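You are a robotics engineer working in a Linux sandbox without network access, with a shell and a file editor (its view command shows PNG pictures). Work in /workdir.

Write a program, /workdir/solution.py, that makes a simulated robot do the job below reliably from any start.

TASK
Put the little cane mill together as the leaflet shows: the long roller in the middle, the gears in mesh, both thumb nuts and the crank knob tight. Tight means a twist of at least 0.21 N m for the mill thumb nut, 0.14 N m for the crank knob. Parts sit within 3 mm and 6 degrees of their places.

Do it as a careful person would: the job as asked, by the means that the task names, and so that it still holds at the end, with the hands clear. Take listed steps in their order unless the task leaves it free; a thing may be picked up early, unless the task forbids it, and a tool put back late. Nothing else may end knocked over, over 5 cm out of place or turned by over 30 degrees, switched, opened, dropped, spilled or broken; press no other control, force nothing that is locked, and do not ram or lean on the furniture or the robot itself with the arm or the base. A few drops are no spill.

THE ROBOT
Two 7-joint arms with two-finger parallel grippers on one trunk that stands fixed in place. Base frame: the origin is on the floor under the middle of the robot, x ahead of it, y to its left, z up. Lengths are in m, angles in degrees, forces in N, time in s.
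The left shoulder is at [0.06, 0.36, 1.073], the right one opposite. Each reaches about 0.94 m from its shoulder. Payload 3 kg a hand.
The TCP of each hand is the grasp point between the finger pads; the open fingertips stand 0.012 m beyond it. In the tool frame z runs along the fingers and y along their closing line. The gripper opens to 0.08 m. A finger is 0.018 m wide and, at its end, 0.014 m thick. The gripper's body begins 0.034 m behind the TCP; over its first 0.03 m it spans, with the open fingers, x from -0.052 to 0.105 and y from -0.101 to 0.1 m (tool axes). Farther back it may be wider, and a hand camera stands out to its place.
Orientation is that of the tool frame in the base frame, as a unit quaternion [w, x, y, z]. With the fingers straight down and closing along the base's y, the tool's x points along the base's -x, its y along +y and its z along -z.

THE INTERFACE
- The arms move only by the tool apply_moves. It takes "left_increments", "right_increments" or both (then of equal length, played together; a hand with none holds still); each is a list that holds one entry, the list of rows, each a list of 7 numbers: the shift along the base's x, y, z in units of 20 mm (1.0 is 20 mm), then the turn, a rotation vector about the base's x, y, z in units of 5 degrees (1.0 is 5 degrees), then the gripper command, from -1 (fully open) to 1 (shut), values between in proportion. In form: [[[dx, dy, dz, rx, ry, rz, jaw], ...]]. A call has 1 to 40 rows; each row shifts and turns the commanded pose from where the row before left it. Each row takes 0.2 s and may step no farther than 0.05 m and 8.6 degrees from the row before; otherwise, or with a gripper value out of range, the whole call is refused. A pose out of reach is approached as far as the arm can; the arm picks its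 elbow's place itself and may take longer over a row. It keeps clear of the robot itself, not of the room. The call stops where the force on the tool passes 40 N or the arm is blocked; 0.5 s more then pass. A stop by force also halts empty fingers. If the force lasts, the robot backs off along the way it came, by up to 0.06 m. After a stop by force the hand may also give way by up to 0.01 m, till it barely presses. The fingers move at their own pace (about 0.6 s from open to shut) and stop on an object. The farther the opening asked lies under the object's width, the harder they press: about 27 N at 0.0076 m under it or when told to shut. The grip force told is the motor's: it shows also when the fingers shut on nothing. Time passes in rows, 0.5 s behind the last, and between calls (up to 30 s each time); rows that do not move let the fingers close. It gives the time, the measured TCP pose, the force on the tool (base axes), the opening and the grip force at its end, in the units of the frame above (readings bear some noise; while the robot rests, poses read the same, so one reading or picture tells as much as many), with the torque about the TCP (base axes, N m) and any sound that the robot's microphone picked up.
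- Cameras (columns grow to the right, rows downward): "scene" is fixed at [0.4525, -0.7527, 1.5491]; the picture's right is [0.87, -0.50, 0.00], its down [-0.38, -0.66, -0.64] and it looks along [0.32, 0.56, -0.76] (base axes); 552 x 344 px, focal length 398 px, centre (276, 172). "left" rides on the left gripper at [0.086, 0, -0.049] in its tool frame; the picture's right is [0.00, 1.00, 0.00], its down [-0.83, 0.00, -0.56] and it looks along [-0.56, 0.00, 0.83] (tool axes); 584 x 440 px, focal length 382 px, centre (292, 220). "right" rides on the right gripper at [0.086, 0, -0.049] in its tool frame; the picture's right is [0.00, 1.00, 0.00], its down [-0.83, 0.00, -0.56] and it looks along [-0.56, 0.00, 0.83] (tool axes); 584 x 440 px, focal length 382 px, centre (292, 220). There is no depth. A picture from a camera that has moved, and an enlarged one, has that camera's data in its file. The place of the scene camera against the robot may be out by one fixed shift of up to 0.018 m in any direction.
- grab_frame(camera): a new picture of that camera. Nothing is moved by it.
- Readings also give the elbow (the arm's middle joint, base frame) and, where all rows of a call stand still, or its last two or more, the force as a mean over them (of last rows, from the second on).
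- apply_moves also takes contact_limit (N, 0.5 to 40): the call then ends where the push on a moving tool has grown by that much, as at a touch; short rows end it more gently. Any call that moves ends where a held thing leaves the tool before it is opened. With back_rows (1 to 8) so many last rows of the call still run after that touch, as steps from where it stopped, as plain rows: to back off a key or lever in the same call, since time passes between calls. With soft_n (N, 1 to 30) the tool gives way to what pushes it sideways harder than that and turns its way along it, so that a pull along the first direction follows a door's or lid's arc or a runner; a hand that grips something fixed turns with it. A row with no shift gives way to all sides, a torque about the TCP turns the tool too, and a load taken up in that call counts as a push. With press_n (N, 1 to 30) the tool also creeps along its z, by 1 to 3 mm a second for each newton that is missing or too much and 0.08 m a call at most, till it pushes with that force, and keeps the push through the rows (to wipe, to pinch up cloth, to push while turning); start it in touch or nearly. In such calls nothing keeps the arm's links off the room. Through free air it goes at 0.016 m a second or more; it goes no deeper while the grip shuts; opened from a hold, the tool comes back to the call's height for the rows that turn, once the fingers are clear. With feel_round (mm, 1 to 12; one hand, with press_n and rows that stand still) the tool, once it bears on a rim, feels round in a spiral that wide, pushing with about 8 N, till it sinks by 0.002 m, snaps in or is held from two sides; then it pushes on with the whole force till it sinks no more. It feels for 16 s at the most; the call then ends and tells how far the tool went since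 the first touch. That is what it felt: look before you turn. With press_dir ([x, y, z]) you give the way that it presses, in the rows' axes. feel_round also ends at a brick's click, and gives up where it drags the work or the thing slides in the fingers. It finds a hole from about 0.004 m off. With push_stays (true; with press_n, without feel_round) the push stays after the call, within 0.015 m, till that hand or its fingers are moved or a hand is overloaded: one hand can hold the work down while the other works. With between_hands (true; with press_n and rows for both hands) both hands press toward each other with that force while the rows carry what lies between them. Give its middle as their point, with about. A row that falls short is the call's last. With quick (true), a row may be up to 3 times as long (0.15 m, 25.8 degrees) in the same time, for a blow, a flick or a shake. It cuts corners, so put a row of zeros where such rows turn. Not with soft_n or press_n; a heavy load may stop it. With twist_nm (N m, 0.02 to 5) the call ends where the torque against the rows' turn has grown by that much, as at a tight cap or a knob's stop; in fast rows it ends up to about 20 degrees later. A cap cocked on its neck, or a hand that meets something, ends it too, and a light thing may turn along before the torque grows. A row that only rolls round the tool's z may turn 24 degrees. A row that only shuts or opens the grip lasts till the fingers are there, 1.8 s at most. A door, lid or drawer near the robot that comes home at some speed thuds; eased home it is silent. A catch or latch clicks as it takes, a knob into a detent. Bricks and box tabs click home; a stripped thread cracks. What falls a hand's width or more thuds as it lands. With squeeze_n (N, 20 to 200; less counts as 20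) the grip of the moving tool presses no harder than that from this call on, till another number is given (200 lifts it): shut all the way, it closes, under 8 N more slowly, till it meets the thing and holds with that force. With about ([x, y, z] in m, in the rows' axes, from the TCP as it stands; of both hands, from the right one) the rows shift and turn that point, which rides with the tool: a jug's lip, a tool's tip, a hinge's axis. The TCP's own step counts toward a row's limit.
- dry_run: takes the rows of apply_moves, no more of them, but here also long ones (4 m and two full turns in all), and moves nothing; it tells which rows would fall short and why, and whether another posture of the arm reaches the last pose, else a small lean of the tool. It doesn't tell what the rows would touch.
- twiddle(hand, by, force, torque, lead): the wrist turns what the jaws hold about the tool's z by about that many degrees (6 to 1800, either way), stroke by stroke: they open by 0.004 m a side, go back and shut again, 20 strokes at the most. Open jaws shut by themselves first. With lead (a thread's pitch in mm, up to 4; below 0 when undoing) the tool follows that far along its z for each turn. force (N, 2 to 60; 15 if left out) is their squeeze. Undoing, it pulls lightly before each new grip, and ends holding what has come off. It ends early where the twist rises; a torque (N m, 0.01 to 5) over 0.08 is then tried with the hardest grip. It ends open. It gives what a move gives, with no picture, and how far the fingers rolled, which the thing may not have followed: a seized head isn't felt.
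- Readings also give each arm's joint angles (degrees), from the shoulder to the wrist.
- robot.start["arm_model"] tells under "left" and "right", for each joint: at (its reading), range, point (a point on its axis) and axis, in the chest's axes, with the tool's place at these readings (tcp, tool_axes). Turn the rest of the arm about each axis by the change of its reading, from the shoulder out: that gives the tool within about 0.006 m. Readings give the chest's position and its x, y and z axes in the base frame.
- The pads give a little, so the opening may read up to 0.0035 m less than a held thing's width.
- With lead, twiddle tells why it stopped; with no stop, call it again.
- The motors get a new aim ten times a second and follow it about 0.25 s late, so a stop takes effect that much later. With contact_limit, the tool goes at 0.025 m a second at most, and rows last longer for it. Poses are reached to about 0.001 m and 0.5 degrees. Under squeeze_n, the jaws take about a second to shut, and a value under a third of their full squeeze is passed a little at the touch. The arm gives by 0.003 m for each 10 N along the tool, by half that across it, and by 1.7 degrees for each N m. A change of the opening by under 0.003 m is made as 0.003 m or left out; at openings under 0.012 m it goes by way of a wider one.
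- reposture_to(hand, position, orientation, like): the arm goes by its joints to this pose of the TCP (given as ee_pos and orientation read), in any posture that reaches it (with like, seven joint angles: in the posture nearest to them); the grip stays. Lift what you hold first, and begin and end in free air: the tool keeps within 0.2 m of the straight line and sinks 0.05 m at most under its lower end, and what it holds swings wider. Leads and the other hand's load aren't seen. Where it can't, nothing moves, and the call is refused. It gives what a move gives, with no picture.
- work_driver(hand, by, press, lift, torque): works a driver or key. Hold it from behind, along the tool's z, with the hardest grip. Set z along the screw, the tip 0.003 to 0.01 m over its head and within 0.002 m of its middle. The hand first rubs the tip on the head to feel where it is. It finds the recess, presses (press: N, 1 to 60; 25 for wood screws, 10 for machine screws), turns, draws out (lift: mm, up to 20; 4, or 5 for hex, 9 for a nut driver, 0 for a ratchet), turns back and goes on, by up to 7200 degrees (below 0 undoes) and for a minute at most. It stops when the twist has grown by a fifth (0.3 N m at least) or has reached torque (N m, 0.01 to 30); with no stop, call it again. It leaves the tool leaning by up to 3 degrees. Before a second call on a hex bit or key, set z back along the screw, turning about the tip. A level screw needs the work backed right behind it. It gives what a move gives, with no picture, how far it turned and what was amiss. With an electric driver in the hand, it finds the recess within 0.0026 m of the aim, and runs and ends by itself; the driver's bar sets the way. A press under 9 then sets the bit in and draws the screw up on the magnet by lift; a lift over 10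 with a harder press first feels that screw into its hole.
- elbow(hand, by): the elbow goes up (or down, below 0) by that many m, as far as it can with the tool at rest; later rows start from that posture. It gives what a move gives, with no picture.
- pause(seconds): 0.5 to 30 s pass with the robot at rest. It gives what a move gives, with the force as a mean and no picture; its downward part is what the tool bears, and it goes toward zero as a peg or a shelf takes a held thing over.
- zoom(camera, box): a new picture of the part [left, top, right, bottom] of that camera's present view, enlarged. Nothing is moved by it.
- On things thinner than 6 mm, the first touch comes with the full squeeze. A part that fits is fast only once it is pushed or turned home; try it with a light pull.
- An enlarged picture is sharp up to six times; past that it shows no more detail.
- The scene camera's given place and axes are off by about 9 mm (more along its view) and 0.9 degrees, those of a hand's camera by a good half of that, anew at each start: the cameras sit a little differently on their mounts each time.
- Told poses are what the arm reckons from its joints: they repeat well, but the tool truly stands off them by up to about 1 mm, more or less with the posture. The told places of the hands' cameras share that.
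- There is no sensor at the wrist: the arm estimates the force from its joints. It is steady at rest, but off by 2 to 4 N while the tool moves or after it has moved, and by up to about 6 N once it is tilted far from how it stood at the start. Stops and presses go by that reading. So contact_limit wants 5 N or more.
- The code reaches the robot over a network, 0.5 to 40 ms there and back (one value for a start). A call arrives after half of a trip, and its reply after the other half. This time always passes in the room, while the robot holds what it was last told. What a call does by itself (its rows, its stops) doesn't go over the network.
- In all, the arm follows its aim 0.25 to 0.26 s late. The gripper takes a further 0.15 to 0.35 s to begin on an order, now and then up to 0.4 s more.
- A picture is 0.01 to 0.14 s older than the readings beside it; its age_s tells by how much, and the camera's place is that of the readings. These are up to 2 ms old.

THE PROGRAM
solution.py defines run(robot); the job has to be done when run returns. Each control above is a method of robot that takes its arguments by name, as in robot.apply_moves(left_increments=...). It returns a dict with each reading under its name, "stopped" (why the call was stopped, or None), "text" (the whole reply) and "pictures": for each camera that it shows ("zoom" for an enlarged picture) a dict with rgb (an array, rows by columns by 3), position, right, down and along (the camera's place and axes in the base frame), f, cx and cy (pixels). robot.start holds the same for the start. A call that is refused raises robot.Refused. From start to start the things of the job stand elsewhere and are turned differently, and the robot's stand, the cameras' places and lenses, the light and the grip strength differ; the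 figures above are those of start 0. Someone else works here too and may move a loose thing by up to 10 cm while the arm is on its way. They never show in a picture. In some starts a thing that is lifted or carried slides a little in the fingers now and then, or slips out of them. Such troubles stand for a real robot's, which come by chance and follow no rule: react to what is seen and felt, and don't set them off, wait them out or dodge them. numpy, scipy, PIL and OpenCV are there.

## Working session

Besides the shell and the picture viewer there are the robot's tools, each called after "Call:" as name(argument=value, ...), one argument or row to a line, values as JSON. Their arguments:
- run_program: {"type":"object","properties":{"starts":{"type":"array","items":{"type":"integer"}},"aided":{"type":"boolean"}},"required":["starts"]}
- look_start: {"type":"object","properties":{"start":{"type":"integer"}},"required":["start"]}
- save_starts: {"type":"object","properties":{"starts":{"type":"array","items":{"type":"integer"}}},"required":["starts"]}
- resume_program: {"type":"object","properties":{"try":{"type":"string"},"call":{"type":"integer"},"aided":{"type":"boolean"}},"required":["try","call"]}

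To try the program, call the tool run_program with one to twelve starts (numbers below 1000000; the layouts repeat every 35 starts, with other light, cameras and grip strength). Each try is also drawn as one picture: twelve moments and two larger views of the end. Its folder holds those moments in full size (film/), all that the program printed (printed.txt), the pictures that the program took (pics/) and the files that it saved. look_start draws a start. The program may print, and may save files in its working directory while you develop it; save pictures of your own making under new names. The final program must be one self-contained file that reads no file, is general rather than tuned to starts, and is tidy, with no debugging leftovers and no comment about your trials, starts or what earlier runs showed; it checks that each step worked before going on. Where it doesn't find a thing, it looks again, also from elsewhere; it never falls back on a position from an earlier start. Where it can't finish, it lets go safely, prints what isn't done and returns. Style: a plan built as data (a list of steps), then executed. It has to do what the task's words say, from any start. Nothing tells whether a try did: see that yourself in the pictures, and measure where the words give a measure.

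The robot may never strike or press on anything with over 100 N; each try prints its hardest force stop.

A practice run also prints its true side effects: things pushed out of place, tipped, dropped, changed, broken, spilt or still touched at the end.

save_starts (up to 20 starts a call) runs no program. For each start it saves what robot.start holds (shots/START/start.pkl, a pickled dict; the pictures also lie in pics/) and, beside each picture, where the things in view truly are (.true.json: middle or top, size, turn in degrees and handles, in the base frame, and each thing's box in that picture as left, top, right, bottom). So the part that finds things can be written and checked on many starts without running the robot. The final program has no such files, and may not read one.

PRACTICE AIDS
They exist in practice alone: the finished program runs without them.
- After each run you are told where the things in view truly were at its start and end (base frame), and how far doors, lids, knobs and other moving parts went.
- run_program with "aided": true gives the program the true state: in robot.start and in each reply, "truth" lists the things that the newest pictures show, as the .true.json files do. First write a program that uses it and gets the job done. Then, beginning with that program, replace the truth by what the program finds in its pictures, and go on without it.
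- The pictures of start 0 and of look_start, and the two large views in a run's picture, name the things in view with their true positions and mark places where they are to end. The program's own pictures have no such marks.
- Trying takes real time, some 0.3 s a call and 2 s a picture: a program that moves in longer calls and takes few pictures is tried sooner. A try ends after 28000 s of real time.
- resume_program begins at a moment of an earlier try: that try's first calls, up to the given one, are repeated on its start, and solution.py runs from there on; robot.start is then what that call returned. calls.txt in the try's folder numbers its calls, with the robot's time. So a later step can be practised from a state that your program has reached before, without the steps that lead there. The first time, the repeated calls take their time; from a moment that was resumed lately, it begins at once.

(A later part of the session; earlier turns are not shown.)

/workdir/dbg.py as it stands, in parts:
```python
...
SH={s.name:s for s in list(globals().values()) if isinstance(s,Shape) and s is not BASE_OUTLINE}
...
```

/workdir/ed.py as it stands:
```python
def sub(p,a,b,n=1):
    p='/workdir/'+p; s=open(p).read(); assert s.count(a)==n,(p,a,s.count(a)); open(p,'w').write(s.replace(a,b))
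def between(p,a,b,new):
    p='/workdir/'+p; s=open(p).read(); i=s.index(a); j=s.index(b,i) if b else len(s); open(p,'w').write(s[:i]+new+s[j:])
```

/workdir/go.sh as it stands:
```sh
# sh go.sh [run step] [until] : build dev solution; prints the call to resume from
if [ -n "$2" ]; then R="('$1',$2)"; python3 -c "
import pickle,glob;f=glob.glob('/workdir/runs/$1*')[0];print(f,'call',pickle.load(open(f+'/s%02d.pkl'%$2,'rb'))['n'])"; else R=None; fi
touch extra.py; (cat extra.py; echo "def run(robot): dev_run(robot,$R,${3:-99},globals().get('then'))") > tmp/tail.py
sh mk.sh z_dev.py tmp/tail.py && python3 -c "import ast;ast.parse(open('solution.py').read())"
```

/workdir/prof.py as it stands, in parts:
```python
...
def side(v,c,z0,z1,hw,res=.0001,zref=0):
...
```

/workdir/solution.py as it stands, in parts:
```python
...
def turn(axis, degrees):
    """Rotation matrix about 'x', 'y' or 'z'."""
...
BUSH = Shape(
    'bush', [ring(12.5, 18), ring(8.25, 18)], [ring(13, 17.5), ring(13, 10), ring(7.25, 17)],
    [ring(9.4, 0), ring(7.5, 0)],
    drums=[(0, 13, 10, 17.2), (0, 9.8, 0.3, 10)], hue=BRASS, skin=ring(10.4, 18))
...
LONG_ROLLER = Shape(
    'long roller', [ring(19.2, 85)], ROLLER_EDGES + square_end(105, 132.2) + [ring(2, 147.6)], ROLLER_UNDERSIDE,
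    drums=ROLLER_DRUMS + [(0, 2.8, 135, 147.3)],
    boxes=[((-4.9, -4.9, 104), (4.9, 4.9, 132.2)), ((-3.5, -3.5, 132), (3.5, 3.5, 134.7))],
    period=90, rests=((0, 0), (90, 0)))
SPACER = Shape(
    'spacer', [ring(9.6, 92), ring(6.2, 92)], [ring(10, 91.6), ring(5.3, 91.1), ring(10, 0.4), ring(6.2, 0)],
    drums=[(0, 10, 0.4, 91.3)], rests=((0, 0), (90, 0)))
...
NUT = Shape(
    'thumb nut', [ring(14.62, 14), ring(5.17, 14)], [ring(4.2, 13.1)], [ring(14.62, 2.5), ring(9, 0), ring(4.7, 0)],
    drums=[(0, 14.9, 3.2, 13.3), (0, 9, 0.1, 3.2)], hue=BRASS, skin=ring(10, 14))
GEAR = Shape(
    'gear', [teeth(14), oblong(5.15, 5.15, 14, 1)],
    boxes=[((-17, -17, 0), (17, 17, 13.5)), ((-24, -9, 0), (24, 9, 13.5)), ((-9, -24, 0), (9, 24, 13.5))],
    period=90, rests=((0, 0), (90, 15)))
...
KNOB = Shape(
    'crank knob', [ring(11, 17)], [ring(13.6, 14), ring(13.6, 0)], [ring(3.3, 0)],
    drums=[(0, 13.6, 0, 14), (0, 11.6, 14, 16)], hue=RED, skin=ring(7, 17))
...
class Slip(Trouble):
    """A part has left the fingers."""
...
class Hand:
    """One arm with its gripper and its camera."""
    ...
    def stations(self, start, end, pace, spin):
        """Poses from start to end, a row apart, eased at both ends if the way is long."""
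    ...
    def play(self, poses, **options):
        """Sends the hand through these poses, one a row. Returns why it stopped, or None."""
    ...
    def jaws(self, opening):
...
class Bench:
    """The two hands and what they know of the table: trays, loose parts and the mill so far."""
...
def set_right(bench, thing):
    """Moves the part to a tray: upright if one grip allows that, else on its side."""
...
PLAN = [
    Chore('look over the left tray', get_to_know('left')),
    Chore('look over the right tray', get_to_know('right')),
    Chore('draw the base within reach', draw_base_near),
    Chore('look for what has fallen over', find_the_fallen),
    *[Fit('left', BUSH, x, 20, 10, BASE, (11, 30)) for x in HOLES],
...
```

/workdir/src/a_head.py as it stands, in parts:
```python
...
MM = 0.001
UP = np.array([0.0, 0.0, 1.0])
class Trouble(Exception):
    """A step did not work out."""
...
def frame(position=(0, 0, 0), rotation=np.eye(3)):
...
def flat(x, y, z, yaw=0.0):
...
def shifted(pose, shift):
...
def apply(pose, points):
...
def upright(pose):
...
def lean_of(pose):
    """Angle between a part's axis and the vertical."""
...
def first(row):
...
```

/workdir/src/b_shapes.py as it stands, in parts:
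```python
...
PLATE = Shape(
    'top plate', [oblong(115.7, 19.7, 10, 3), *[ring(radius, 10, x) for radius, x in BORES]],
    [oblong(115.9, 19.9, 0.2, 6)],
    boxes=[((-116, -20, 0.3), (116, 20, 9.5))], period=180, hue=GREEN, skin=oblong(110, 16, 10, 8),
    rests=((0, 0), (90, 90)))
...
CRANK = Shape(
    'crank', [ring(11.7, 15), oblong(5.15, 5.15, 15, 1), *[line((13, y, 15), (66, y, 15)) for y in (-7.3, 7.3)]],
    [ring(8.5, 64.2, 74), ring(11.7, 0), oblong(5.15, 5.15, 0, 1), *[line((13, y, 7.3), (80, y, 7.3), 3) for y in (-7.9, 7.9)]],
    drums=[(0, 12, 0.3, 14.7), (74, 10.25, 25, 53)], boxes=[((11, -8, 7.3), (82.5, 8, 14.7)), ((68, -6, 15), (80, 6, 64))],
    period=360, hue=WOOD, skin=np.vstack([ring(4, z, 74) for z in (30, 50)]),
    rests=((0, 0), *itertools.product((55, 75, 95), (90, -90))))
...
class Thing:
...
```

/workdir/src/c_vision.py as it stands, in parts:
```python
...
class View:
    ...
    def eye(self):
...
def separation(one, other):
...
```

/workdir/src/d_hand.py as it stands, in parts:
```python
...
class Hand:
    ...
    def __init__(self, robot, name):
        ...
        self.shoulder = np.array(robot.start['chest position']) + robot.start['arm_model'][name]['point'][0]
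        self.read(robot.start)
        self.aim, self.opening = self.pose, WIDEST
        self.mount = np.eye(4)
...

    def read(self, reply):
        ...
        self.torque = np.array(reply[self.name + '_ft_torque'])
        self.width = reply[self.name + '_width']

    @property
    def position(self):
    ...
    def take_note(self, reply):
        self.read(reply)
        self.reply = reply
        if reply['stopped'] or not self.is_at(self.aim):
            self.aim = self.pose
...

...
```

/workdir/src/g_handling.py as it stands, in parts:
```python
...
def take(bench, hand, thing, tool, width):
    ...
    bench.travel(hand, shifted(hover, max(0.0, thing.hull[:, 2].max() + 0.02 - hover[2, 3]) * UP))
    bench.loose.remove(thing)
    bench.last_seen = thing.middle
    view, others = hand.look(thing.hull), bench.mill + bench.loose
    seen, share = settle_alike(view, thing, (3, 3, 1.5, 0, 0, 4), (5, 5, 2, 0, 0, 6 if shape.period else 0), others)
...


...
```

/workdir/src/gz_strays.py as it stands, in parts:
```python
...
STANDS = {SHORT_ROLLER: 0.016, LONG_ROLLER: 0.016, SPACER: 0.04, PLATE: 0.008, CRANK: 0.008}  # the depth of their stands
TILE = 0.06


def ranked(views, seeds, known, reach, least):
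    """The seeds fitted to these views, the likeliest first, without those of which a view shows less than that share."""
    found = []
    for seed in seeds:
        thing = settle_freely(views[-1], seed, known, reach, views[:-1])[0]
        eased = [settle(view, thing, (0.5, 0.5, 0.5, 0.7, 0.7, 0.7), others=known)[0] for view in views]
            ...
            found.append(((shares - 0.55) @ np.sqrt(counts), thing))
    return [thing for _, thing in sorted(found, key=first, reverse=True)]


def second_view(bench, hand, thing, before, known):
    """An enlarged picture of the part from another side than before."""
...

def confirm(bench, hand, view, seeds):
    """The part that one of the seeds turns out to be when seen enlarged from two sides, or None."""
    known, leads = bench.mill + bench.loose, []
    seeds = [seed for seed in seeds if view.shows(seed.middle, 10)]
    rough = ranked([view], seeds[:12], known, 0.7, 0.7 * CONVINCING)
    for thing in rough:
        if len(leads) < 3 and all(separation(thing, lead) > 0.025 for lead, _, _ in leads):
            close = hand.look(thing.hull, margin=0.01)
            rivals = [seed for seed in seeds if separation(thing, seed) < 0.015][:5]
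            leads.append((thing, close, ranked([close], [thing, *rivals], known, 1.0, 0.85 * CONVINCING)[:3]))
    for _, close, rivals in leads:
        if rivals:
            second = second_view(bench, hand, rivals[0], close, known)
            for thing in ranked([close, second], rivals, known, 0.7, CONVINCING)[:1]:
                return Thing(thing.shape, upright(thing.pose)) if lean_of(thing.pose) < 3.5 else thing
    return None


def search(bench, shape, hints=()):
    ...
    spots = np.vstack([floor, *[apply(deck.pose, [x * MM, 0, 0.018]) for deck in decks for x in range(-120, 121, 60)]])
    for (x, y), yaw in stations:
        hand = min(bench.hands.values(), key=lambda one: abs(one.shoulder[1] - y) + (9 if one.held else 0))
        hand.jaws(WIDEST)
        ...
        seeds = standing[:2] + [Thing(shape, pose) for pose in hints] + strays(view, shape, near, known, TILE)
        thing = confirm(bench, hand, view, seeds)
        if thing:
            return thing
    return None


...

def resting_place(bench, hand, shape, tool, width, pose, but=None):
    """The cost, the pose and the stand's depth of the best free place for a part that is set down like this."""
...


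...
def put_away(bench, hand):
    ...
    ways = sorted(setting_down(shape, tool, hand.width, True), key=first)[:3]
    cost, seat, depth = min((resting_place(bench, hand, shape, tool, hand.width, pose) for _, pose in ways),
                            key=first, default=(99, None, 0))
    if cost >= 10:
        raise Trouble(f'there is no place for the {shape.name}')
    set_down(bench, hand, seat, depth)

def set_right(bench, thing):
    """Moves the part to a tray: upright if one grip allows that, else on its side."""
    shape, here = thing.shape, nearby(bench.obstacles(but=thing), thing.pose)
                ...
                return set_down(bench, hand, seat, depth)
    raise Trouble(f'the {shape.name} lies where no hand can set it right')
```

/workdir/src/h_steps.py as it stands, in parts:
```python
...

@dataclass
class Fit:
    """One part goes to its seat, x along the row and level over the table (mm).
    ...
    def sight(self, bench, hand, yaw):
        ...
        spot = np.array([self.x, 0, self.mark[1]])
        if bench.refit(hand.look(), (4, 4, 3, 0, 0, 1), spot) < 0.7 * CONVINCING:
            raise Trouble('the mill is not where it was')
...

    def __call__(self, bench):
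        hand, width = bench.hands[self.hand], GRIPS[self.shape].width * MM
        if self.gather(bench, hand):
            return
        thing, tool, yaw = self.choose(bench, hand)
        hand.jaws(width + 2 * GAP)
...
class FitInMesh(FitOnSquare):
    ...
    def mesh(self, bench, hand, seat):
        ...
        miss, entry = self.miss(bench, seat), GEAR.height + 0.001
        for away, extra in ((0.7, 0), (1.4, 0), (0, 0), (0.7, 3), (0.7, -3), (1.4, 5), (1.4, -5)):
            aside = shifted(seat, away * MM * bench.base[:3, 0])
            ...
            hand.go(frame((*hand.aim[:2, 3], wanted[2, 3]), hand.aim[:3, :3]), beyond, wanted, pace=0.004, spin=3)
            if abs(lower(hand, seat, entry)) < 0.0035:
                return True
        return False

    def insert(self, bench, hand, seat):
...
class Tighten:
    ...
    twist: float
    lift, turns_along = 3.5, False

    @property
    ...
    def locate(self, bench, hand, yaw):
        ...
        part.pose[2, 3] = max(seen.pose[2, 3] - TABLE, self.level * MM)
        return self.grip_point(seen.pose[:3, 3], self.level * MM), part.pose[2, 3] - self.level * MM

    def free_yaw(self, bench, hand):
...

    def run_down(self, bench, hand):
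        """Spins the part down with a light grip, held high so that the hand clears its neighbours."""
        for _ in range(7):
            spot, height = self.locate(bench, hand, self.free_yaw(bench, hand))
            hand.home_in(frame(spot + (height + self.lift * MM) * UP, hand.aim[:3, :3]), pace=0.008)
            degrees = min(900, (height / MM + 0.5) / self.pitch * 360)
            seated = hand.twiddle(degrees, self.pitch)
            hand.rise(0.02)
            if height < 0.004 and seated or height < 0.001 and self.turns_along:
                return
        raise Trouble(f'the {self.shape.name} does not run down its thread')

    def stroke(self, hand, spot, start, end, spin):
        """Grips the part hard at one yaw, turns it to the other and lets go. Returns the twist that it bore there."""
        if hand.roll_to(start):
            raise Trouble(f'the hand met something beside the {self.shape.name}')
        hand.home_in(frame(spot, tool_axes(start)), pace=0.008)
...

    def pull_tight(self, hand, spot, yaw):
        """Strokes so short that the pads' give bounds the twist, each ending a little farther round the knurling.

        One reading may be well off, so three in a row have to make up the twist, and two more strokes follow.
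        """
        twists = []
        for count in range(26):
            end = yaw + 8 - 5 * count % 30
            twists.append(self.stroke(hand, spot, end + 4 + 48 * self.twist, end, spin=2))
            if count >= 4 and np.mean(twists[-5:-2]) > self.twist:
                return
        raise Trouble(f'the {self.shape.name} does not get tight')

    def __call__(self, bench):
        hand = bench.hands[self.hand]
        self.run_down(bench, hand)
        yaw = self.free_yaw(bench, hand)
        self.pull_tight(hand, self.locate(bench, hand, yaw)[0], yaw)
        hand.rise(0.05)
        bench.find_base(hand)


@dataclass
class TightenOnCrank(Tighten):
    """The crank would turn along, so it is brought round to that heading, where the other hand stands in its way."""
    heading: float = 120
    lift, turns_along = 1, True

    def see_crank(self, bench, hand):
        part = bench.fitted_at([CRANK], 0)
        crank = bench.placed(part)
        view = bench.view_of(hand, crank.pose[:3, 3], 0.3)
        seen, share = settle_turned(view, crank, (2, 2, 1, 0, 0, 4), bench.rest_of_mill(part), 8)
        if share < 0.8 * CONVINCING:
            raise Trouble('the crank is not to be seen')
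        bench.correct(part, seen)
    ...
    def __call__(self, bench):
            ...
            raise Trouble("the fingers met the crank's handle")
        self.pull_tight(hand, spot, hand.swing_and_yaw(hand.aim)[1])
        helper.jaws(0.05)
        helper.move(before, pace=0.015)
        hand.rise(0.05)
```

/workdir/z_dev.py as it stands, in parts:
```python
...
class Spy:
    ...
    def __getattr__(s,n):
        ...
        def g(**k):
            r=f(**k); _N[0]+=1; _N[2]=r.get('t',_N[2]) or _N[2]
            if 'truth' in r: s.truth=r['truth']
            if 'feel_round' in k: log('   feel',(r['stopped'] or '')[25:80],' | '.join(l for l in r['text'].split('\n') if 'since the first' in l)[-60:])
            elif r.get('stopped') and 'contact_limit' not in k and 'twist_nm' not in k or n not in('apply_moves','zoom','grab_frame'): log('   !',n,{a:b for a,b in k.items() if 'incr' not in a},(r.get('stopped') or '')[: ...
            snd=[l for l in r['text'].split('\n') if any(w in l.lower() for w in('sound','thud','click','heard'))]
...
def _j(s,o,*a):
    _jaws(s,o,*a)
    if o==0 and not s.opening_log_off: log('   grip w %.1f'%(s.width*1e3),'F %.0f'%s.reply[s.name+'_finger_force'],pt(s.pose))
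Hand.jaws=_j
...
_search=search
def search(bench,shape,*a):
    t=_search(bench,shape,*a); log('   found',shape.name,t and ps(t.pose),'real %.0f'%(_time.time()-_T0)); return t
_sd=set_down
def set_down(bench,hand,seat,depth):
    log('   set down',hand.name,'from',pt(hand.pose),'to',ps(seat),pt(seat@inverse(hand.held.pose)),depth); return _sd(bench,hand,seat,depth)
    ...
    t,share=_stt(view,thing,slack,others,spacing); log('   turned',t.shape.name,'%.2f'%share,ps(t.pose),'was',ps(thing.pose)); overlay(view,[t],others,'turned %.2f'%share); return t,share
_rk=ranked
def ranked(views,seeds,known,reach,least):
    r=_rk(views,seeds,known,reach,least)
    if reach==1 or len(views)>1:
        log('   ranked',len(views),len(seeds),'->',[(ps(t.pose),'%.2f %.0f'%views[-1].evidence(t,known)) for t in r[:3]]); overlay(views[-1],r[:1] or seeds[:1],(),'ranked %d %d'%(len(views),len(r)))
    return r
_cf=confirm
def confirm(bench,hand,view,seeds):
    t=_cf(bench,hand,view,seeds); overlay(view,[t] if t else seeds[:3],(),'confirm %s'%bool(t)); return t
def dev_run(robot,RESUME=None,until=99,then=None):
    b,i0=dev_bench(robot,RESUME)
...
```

```bash
cd /workdir; python3 - <<'EOF'
from ed import *
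sub('src/h_steps.py',"((0.7, 0), (1.4, 0), (0, 0), (0.7, 3), (0.7, -3), (1.4, 5), (1.4, -5))","((1, 0), (0, 0), (1.6, 0), (0.7, 3), (0.7, -3), (1.4, 5), (1.4, -5))")
sub('src/h_steps.py',"""            if abs(lower(hand, seat, entry)) < 0.0035:
                return True
        return False
""","""            if abs(lower(hand, seat, entry)) < 0.0035:
                return True
        raise Trouble('the gear does not go into mesh')
""")
G='src/gz_strays.py'
sub(G,'''    """The seeds fitted to these views, the likeliest first, without those of which a view shows less than that share."""''',
 '''    """The seeds fitted to these views, each with its evidence, the likeliest first.

    Those of which a view shows less than the least share are left out.
    """''')
sub(G,"    return [thing for _, thing in sorted(found, key=first, reverse=True)]\n\n\ndef second_view","    return sorted(found, key=first, reverse=True)\n\n\ndef second_view")
between(G,'def confirm(','def search(','''def confirm(bench, hand, view, seeds):
    """The parts that the seeds turn out to be when seen enlarged from two sides, each with its evidence."""
    known, leads, found = bench.mill + bench.loose, [], []
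    seeds = [seed for seed in seeds if view.shows(seed.middle, 10)]
    for _, thing in ranked([view], seeds[:12], known, 0.7, 0.7 * CONVINCING):
        if len(leads) < 3 and all(separation(thing, lead) > 0.025 for lead, _, _ in leads):
            close = hand.look(thing.hull, margin=0.01)
            rivals = [seed for seed in seeds if separation(thing, seed) < 0.015][:5]
            leads.append((thing, close, ranked([close], [thing, *rivals], known, 1.0, 0.85 * CONVINCING)[:3]))
    for _, close, rivals in leads:
        if rivals and all(evidence < SURE for evidence, _ in found):
            second = second_view(bench, hand, rivals[0][1], close, known)
            found += ranked([close, second], [thing for _, thing in rivals], known, 0.7, CONVINCING)[:1]
    return found


''')
sub(G,"TILE = 0.06\n","TILE = 0.06  # the side of the squares in which the table is searched\nSURE = 5.5  # the evidence at which a search ends\n")
sub(G,"    for (x, y), yaw in stations:\n","    found = []\n    for (x, y), yaw in stations:\n")
sub(G,"""        thing = confirm(bench, hand, view, seeds)
        if thing:
            return thing
    return None
""","""        found += confirm(bench, hand, view, seeds)
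        if any(evidence > SURE for evidence, _ in found):
            break
    thing = max(found, key=first, default=(0, None))[1]
    return Thing(shape, upright(thing.pose)) if thing and lean_of(thing.pose) < 3.5 else thing
""")
between(G,'def resting_place(','def set_down(','''def next_holds(shape, pose):
    """The widths and the tool's poses, in the part's frame, by which a part that rests like this is taken next."""
    if lean_of(pose) < 45:
        return [(GRIPS[shape].width * MM, turned @ tool) for tool in GRIPS[shape].poses() for turned in turns(np.eye(4), shape.period)]
    return [(width, tool) for width, tool in any_holds(Thing(shape, shifted(pose, TRAY * UP)))
            if any(setting_down(shape, tool, width, lying=False))]


def free_places(bench, shape, pose, but):
    """The penalties, poses and stands' depths at which a part can rest like this: on a tray or beside one."""
    vacant = [home for home in bench.homes if not any(overlap(home, thing) for thing in bench.loose if thing is not but)]
    for home in vacant:
        if home.shape is shape and shape in STANDS and lean_of(pose) < 0.1:
            yield from ((0, seat, STANDS[shape]) for seat in turns(home.pose, shape.period if shape in (PLATE, CRANK) else 0))
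    if shape in ROLLERS and lean_of(pose) < 45:
        return
    stands = [home.hull[home.hull[:, 2] < TRAY + 0.025] for home in bench.homes if home.shape in STANDS]
    clutter = cKDTree(np.vstack([bench.obstacles(but), *stands]))
    spots = [(0.5 * (home.shape is not shape), (*home.pose[:2, 3], TRAY)) for home in vacant if home.shape not in STANDS]
    for outline, x, gap in itertools.product(bench.trays.values(), (0.63, 0.68, 0.73, 0.78), (0.04, 0.08)):
        spots += [(1, (x, y, TABLE)) for y in (outline[:, 1].min() - gap, outline[:, 1].max() + gap)]
    centred = shifted(pose, -apply(pose, shape.middle) * [1, 1, 0])
    for (penalty, spot), yaw in itertools.product(spots, range(0, 360, 30)):
        seat = flat(*spot, yaw) @ centred
        hull = apply(seat, shape.hull[::5])
        inside = np.max([[cv2.pointPolygonTest(outline, point[:2], True) for point in hull] for outline in bench.trays.values()], 0)
        level = inside.min() > 0.01 if spot[2] == TRAY else -0.13 < inside.min() and inside.max() < -0.012
        if level and hull[:, 0].min() > TABLE_EDGE + 0.025 and clutter.query(hull)[0].min() > 0.01:
            yield penalty, seat, 0.0


def resting_place(bench, hand, shape, tool, width, pose, but=None):
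    """The cost, the pose and the stand's depth of the best place for a part that is set down like this.

    From 10 on, the part could not be taken again from there.
    """
    others, holds, places = bench.obstacles(but), next_holds(shape, pose), []
    for penalty, seat, depth in free_places(bench, shape, pose, but):
        cost = awkwardness(hand, seat @ tool, width + 2 * GAP, nearby(others, seat))
        places += [(penalty + cost + bench.whim(), seat, depth)] if cost < 10 else []
    places.sort(key=first)
    standing = lean_of(pose) < 45
    takers = [one for one in bench.hands.values() if shape in STOCK[one.name] or not standing]
    for cost, seat, depth in places[:40]:
        rest, here = upright(seat) if standing else seat, nearby(others, seat)
        if any(awkwardness(taker, rest @ hold, span + 2 * GAP, here) < 1.3 for span, hold in holds for taker in takers):
            return min(cost, 9), seat, depth
    return (10, *places[0][1:]) if places else (99, None, 0)


''')
sub(G,"""    if cost >= 10:
        raise Trouble(f'there is no place""","""    if seat is None:
        raise Trouble(f'there is no place""")
sub(G,"    cost, seat, depth = min((resting_place","    _, seat, depth = min((resting_place")
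sub(G,"""    raise Trouble(f'the {shape.name} lies where""","""    bench.loose.remove(thing)
    bench.last_seen = thing.middle
    raise Trouble(f'the {shape.name} lies where""")
sub(G,'"""Moves the part to a tray: upright if one grip allows that, else on its side."""','"""Moves the part to a free place: upright if one grip allows that, else on its side."""')

H='src/h_steps.py'
sub(H,"""        return self.grip_point(seen.pose[:3, 3], self.level * MM), part.pose[2, 3] - self.level * MM
""","""        return self.grip_point(seen.pose[:3, 3], self.level * MM), seen.pose[2, 3] - TABLE - self.level * MM
""")
between(H,'    def run_down(self','    def stroke(self','''    def run_down(self, bench, hand):
        """Spins the part with a light grip till it sinks no more, held high so that the hand clears its neighbours."""
        before = np.inf
        for _ in range(9):
            spot, height = self.locate(bench, hand, self.free_yaw(bench, hand))
            if height < 0.002 and before - height < 0.0005:
                return
            hand.home_in(frame(spot + (max(height, 0) + self.lift * MM) * UP, hand.aim[:3, :3]), pace=0.008)
            stopped = hand.twiddle(np.clip((height / MM + 1) / self.pitch * 360, 400, 900), self.pitch)
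            hand.rise(0.02)
            if stopped and height < 0.004:
                return
            before = height
        raise Trouble(f'the {self.shape.name} does not run down its thread')

''')
sub(H,"    lift, turns_along = 3.5, False\n","    lift = 3.5\n"); sub(H,"    lift, turns_along = 1, True\n","    lift = 1\n")
between(H,'    def pull_tight(self','@dataclass\nclass TightenOnCrank','''    def pull_tight(self, hand, spot, yaw):
        """Strokes so short that the pads' give bounds the twist, six to a rib of the knurling.

        The twist peaks once a rib and one reading may be well off, so the best two in a row count, as a mean over
        the ribs. Returns False if the part still runs free.
        """
        twists = []
        for rib in range(5):
            for end in yaw + np.arange(8, -22, -5):
                length = 4 + 48 * self.twist * min(1.0, 25 / hand.strength) ** 0.5
                twists.append(self.stroke(hand, spot, end + length, end, spin=2))
            if np.mean(twists[-6:]) < 0.04:
                return False
            around = np.reshape(twists, (-1, 6))[-3:].mean(0)
            peak = (around + np.roll(around, 1)).max() / 2
            if rib and peak > self.twist * (1.6, 1.3, 1.0, 0.85)[rib - 1]:
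                return True
        raise Trouble(f'the {self.shape.name} does not get tight')

    def tighten(self, bench, hand):
        yaw = self.free_yaw(bench, hand)
        tight = self.pull_tight(hand, self.locate(bench, hand, yaw)[0], yaw)
        hand.rise(0.05)
        return tight

    def __call__(self, bench):
        hand = bench.hands[self.hand]
        for _ in range(4):
            self.run_down(bench, hand)
            if self.tighten(bench, hand):
                return bench.find_base(hand)
        raise Trouble(f'the {self.shape.name} does not come to bear')


''')
sub(H,"""    def __call__(self, bench):
        hand = bench.hands[self.hand]
        helper = bench.other(hand)
        self.run_down(bench, hand)
        crank""","""    def tighten(self, bench, hand):
        helper = bench.other(hand)
        crank""")
sub(H,"        self.pull_tight(hand, spot, hand.swing_and_yaw(hand.aim)[1])\n","        tight = self.pull_tight(hand, spot, hand.swing_and_yaw(hand.aim)[1])\n")
sub(H,"""        helper.move(before, pace=0.015)
        hand.rise(0.05)
""","""        helper.move(before, pace=0.015)
        hand.rise(0.05)
        return tight
""")
sub(H,"        for _ in range(7):\n            crank = self.see_crank","        for _ in range(12):\n            crank = self.see_crank")
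sub('src/d_hand.py',"        self.read(robot.start)\n","        self.strength = 20.0\n        self.read(robot.start)\n")
sub('src/d_hand.py',"        self.width = reply[self.name + '_width']\n","        self.width = reply[self.name + '_width']\n        self.strength = max(self.strength, reply[self.name + '_finger_force'])\n")
sub('src/d_hand.py',"        self.read(reply)\n        self.reply = reply\n","        self.read(reply)\n")
Z='z_dev.py'
sub(Z,"'F %.0f'%s.reply[s.name+'_finger_force'],pt(s.pose))","'F %.0f'%s.strength,pt(s.pose),'j7 %.0f/%.0f'%(s.robot.last[s.name+'_joint angles'][-1]+45,s.swing_and_yaw(s.pose)[1]-s.middle_yaw(s.pose)))")
sub(Z,"            if 'truth' in r: s.truth=r['truth']\n","            if 'truth' in r: s.truth=r['truth']\n            if 'left_joint angles' in r: s.last=r\n")
between(Z,"_rk=ranked","def dev_run","""_rk=ranked
def ranked(views,seeds,known,reach,least):
    r=_rk(views,seeds,known,reach,least)
    if reach==1 or len(views)>1:
        if r: log('   ranked',len(views),len(seeds),'->',[(ps(t.pose),'%.1f'%e) for e,t in r[:2]])
        overlay(views[-1],[t for _,t in r[:1]] or seeds[:1],(),'ranked %d %d'%(len(views),len(r)))
    return r
""")
EOF
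grep -n "reply" src/d_hand.py | head -30
```

```text
61:    def read(self, reply):
62:        w, *xyz = reply[self.name + '_orientation']
63:        self.pose = frame(reply[self.name + '_ee_pos'], Rotation.from_quat([*xyz, w]).as_matrix())
64:        self.force = np.array(reply[self.name + '_ft_force'])
65:        self.torque = np.array(reply[self.name + '_ft_torque'])
66:        self.width = reply[self.name + '_width']
67:        self.strength = max(self.strength, reply[self.name + '_finger_force'])
141:            reply = self.robot.apply_moves(**self.rows(way), **options)
143:            self.take_note(reply)
144:            if reply['stopped']:
145:                return reply['stopped']
152:    def take_note(self, reply):
153:        self.read(reply)
154:        if reply['stopped'] or not self.is_at(self.aim):
156:        if self.held and ('left the tool' in (reply['stopped'] or '') or self.width < self.held_width - 0.006):
192:        reply = self.robot.twiddle(hand=self.name, by=float(degrees), lead=pitch, force=4, torque=0.07)
193:        self.read(reply)
195:        wound = reply[self.name + '_joint angles'][-1] - WRIST_MIDDLE
197:        return 'twist' in (reply['stopped'] or '')
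233:        reply = self.robot.zoom(camera=self.name, box=box) if box else self.robot.grab_frame(camera=self.name)
234:        picture = dict(next(iter(reply['pictures'].values())), position=(self.pose @ self.lens)[:3, 3])
```

```bash
cd /workdir; python3 - <<'EOF'
from ed import *
sub('src/h_steps.py',"                return bench.find_base(hand)\n","                return\n")
EOF
cat > t.py <<'EOF'
exec(open('dbg.py').read())
import re
by=collections.defaultdict(list)
for d in sorted(glob.glob('runs/042_*')):
    steps=[(int(l.split()[0]),int(l.split()[3])) for l in open(d+'/log.txt') if ' STEP ' in l]
    f=open(d+'/fits.pkl','rb'); best={}
    while True:
        try: r=pickle.load(f)
        except Exception: break
        if r['who'][-1]=='refit':
            k=(r['who'][0],[s for n,s in steps if n<=r['n']][-1],r['n']); best[k]=max(best.get(k,0),r['share'])
    for (w,s,n),v in best.items(): by[w,s].append(v)
for k in sorted(by): print(k,' '.join('%.2f'%v for v in sorted(by[k])[:4]),'med %.2f'%np.median(by[k]))
EOF
python3 t.py | awk '{printf "%s%s",$0,(NR%2?"  |  ":"\n")}'; grep -B8 -m1 "does not sit well" runs/042_start19/log.txt | cut -c1-150
```

```text
('pull_stud', 2) 0.88 0.88 0.89 0.89 med 0.93  |  ('sight', 4) 0.88 0.90 0.90 0.91 med 0.92
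('sight', 5) 0.75 0.75 0.76 0.79 med 0.82  |  ('sight', 6) 0.68 0.69 0.74 0.75 med 0.77
('sight', 7) 0.65 0.70 0.70 0.73 med 0.75  |  ('sight', 8) 0.60 0.66 0.70 0.70 med 0.71
('sight', 9) 0.57 0.63 0.66 0.66 med 0.67  |  ('sight', 10) 0.61 0.78 0.79 0.85 med 0.85
('sight', 11) 0.63 0.66 0.67 0.67 med 0.69  |  ('sight', 12) 0.54 0.59 0.62 0.63 med 0.63
('sight', 13) 0.60 0.65 0.67 0.74 med 0.74  |  ('sight', 14) 0.57 0.58 0.59 0.59 med 0.59
('sight', 15) 0.57 0.60 0.65 0.68 med 0.68  |  ('sight', 16) 0.59 0.60 0.62 0.64 med 0.64
('sight', 18) 0.60 0.62 0.62 0.62 med 0.62  |  ('sight', 20) 0.50 0.53 0.57 0.59 med 0.66
('sight', 21) 0.59 0.65 0.66 0.68 med 0.67  |  ('sight', 22) 0.63 0.63 0.64 0.67 med 0.68
('sight', 23) 0.61 0.62 0.74 0.74 med 0.74  |  ('sight', 24) 0.46 0.55 0.56 0.57 med 0.56
('spot_base', 2) 0.83 0.85 0.86 0.86 med 0.92  |  ('spot_base', 3) 0.84 0.88 0.90 0.91 med 0.90
('spot_base', 4) 0.89 0.90 0.91 0.91 med 0.91  |  ('spot_base', 5) 0.89 med 0.89
('spot_base', 7) 0.89 med 0.89  |  ('spot_base', 9) 0.76 0.76 0.77 0.77 med 0.77
('spot_base', 10) 0.80 0.80 0.81 0.82 med 0.81  |  ('spot_base', 11) 0.69 med 0.69
('spot_base', 12) 0.72 med 0.72  |  ('spot_base', 17) 0.75 0.76 0.82 med 0.76
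('spot_base', 18) 0.73 0.73 0.74 0.75 med 0.75  |  ('spot_base', 20) 0.71 0.72 0.72 0.73 med 0.76
('spot_base', 22) 0.68 0.69 0.69 0.69 med 0.69  |  ('spot_base', 23) 0.70 0.80 med 0.75
 189  260.4    in hand [ 2.5 -0.   7. ] w 24.6
 193  265.3    lower short 10.6 dxy [ 1.1 -0.3] dF [ 0.6 -0.1  0.5] [713.4 -61.1 784.8 y-6 t20]
 194  275.7    feel nd): it sank and bears again, or is held from two sides  tool went since the first touch: [-0.0041, 0.0015, -0.0067]
 196  278.9    lower short 3.6 dxy [-3.1  1. ] dF [ 0.3 -0.1 -0.1] [709.2 -59.8 777.8 y-6 t21]
 197  283.5    feel nd): it sank and bears again, or is held from two sides t tool went since the first touch: [0.0007, -0.0007, 0.0005]
 201  287.0    fit gauge bush 0.28 d [ 0.6 -0.1 -1.3] [-0.2 -0.9 -0. ] [713.1 -61.5 766.8 y-5.8 l0.9]
 201  287.0    fit gauge bush 0.32 d [-0.9 -0.1 -0.9] [ -0.  -11.4  -0. ] [716.3 -61.7 767.8 y-5.8 l11.4]
 201  287.0    in hand [ 2.5 -0.   7. ] w 24.6
 201  287.0 TROUBLE fit the bush at -42 mm, 20 mm up: the bush does not sit well in the fingers
```

```bash
cd /workdir; python3 - <<'EOF'
from ed import *
sub('src/h_steps.py',"spot) < 0.7 * CONVINCING:","spot) < 0.6 * CONVINCING:")
EOF
cat > drops.py <<'EOF'
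# dev only: the jaws are opened on purpose during a carry, to practise the recovery
GROUPS=[(4,5,6,13,14,15),(7,8,9),(10,11,12),(16,18,20,21,22),(23,24)]; P_DROP=0.6
_DROP={}; _co=carry_out
def carry_out(b,step):
    if not _DROP:
        r=np.random.default_rng(_zlib.crc32(b.robot.start['pictures']['scene']['rgb'].tobytes()))
        _DROP['at']={int(r.choice(g)):(r.uniform(0,1) if r.random()<.75 else 0.) for g in GROUPS if r.random()<P_DROP}; log('DROPS',_DROP['at'])
    _DROP['now']=_DROP['at'].pop(PLAN.index(step),None) if step in PLAN else None
    return _co(b,step)
_hi=Hand.home_in
def _home(s,*w,**k):
    st=[f.name for f in _tb.extract_stack()]
    if s.held and _DROP.get('now') is not None and st[-3:-1]==['__call__','travel']:
        poses=[s.aim]
        for p in w:
            if not np.allclose(poses[-1],p,atol=1e-5): poses+=s.stations(poses[-1],p,.04,8)
        n=int(_DROP['now']*len(poses)); _DROP['now']=None
        s.play(poses[1:n+1]); lost=s.load; s.held=None; log('DROP',lost.shape.name,ps(lost.pose)); s.jaws(s.width+.006); s.jaws(0.001); raise Slip(lost)
    return _hi(s,*w,**k)
Hand.home_in=_home
EOF
cp drops.py extra.py; sh go.sh; python3 -m pyflakes solution.py 2>/dev/null | head; cat > t.py <<'EOF'
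exec(open('dbg.py').read())
import types
src=open('z_dev.py').read()
st=pickle.load(open('runs/042_start20/start.pkl','rb'))
class R:
    start=st; Refused=KeyError
d=pickle.load(open('runs/042_start20/s09.pkl','rb')); b=Bench(R)
T=lambda t:Thing(SH[t[0]],t[1])
b.trays,b.base=d['trays'],d['base']; b.loose=[T(t) for t in d['loose'] if t[0]!='long roller']; b.homes=[T(t) for t in d['homes']]; b.fitted=[T(t) for t in d['fitted']]
Hand.can_reach=lambda s,*a:True; Bench.park=lambda s,h:None
def take(bench,hand,thing,tool,width): print(' take',hand.name,ps(thing.pose),'tilt %.0f'%(180-lean_of(thing.pose@tool))); bench.loose.remove(thing)
def set_down(bench,hand,seat,depth): print(' set',ps(seat),Thing(SHAPE,seat).middle,depth); bench.loose.append(Thing(SHAPE,seat))
for SHAPE,x,y,yaw,pitch in ((LONG_ROLLER,.821,.025,-62,90),(LONG_ROLLER,.8,.03,150,90),(BUSH,.8,.05,0,180),(BUSH,.82,.04,70,90),(SPACER,.83,-.13,10,90),(NUT,.6,-.15,0,180),(GEAR,.82,0,0,180),(KNOB,.8,-.13,0,180)):
    p=frame(rotation=turn('z',yaw)@turn('y',pitch)); p=shifted(p,np.array([x,y,TABLE])-[*apply(p,SHAPE.middle)[:2],apply(p,SHAPE.hull)[:,2].min()])
    keep=list(b.loose); b.loose.append(Thing(SHAPE,p)); print(SHAPE.name,x,y,yaw,pitch); t0=time.time()
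    try:
        for k in range(3):
            set_right(b,b.loose[-1])
            if lean_of(b.loose[-1].pose)<30: break
    except Trouble as e: print(' ',e)
    print('  %.0f s'%(time.time()-t0)); b.loose=keep
EOF
python3 t.py
```

```text
long roller 0.821 0.025 -62 90
  the long roller lies where no hand can set it right
  0 s
long roller 0.8 0.03 150 90
  the long roller lies where no hand can set it right
  0 s
bush 0.8 0.05 0 180
  the bush lies where no hand can set it right
  0 s
bush 0.82 0.04 70 90
  the bush lies where no hand can set it right
  0 s
spacer 0.83 -0.13 10 90
 take right [784.8 -138.0 740.0 y10.0 l90.0] tilt 24
 set [669.7 -590.2 740.0 y-88.1 l90.0] [ 0.63 -0.57  0.74] 0.0
 take right [669.7 -590.2 740.0 y-88.1 l90.0] tilt 36
 set [709.0 174.4 734.0 y30.0 l0.0] [0.71 0.17 0.78] 0.0
  2 s
thumb nut 0.6 -0.15 0 180
  the thumb nut lies where no hand can set it right
  0 s
gear 0.82 0 0 180
  the gear lies where no hand can set it right
  0 s
crank knob 0.8 -0.13 0 180
  the crank knob lies where no hand can set it right
  1 s
```

```bash
cd /workdir; python3 - <<'EOF'
s=open('t.py').read()
open('offl.py','w').write(s[:s.index('for SHAPE,x')]+'''
def lay(shape,x,y,yaw,pitch,z=TABLE):
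    p=frame(rotation=turn('z',yaw)@turn('y',pitch)); return Thing(shape,shifted(p,np.array([x,y,z])-[*apply(p,shape.middle)[:2],apply(p,shape.hull)[:,2].min()]))
''')
EOF
cat > t.py <<'EOF'
exec(open('offl.py').read())
for a in ((LONG_ROLLER,.821,.025,-62,90),(LONG_ROLLER,.8,.03,150,90),(BUSH,.8,.05,0,180),(BUSH,.82,.04,70,90),(NUT,.6,-.15,0,180),(GEAR,.82,0,0,180),(KNOB,.8,-.13,0,180)):
    t=lay(*a); H=list(any_holds(t)); here=nearby(b.obstacles(),t.pose)
    sd=[min(setting_down(t.shape,tool,w,True),key=first,default=(None,))[0] for w,tool in H]
    aw=[min(awkwardness(h,t.pose@tool,w+2*GAP,here) for h in b.hands.values()) for w,tool in H]
    print(t.shape.name,a[1:],len(H))
    by=collections.defaultdict(list)
    for (w,tool),s,x in zip(H,sd,aw): by[round(180-lean_of(t.pose@tool)),None if s is None else round(s,1)].append(round(x,1))
    print('   ',{k:min(v) for k,v in sorted(by.items(),key=lambda kv:kv[0][0])})
EOF
python3 t.py | cut -c1-520
```

```text
long roller (0.821, 0.025, -62, 90) 21
    {(0, 6.0): 22.3, (6, 6.0): 21.9, (12, 6.0): 21.5, (18, 6.0): 21.2, (24, 6.0): 16.0, (24, 0.7): 23.0, (30, 0.7): 23.1, (30, 6.0): 21.4, (36, 0.0): 23.2}
long roller (0.8, 0.03, 150, 90) 21
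    {(0, 6.0): 21.7, (6, 6.0): 21.2, (12, 6.0): 21.9, (18, 6.0): 21.7, (24, 6.0): 21.5, (24, 0.7): 21.5, (30, 0.7): 21.4, (30, 6.0): 24.0, (36, 0.0): 21.2}
bush (0.8, 0.05, 0, 180) 0
    {}
bush (0.82, 0.04, 70, 90) 22
    {(0, 6.0): 22.1, (6, 6.0): 22.1, (12, 6.0): 22.1, (18, 6.0): 22.0, (24, 6.0): 21.7, (24, 1.5): 22.1, (30, 6.0): 21.6, (36, 6.0): 21.4}
thumb nut (0.6, -0.15, 0, 180) 24
    {(0, None): 0.0}
gear (0.82, 0, 0, 180) 60
    {(0, None): 22.5, (6, None): 22.0, (12, None): 21.6}
crank knob (0.8, -0.13, 0, 180) 192
    {(0, None): 0.8, (6, None): 0.3, (12, None): 0.6, (18, None): 0.8, (24, None): 0.9}
```

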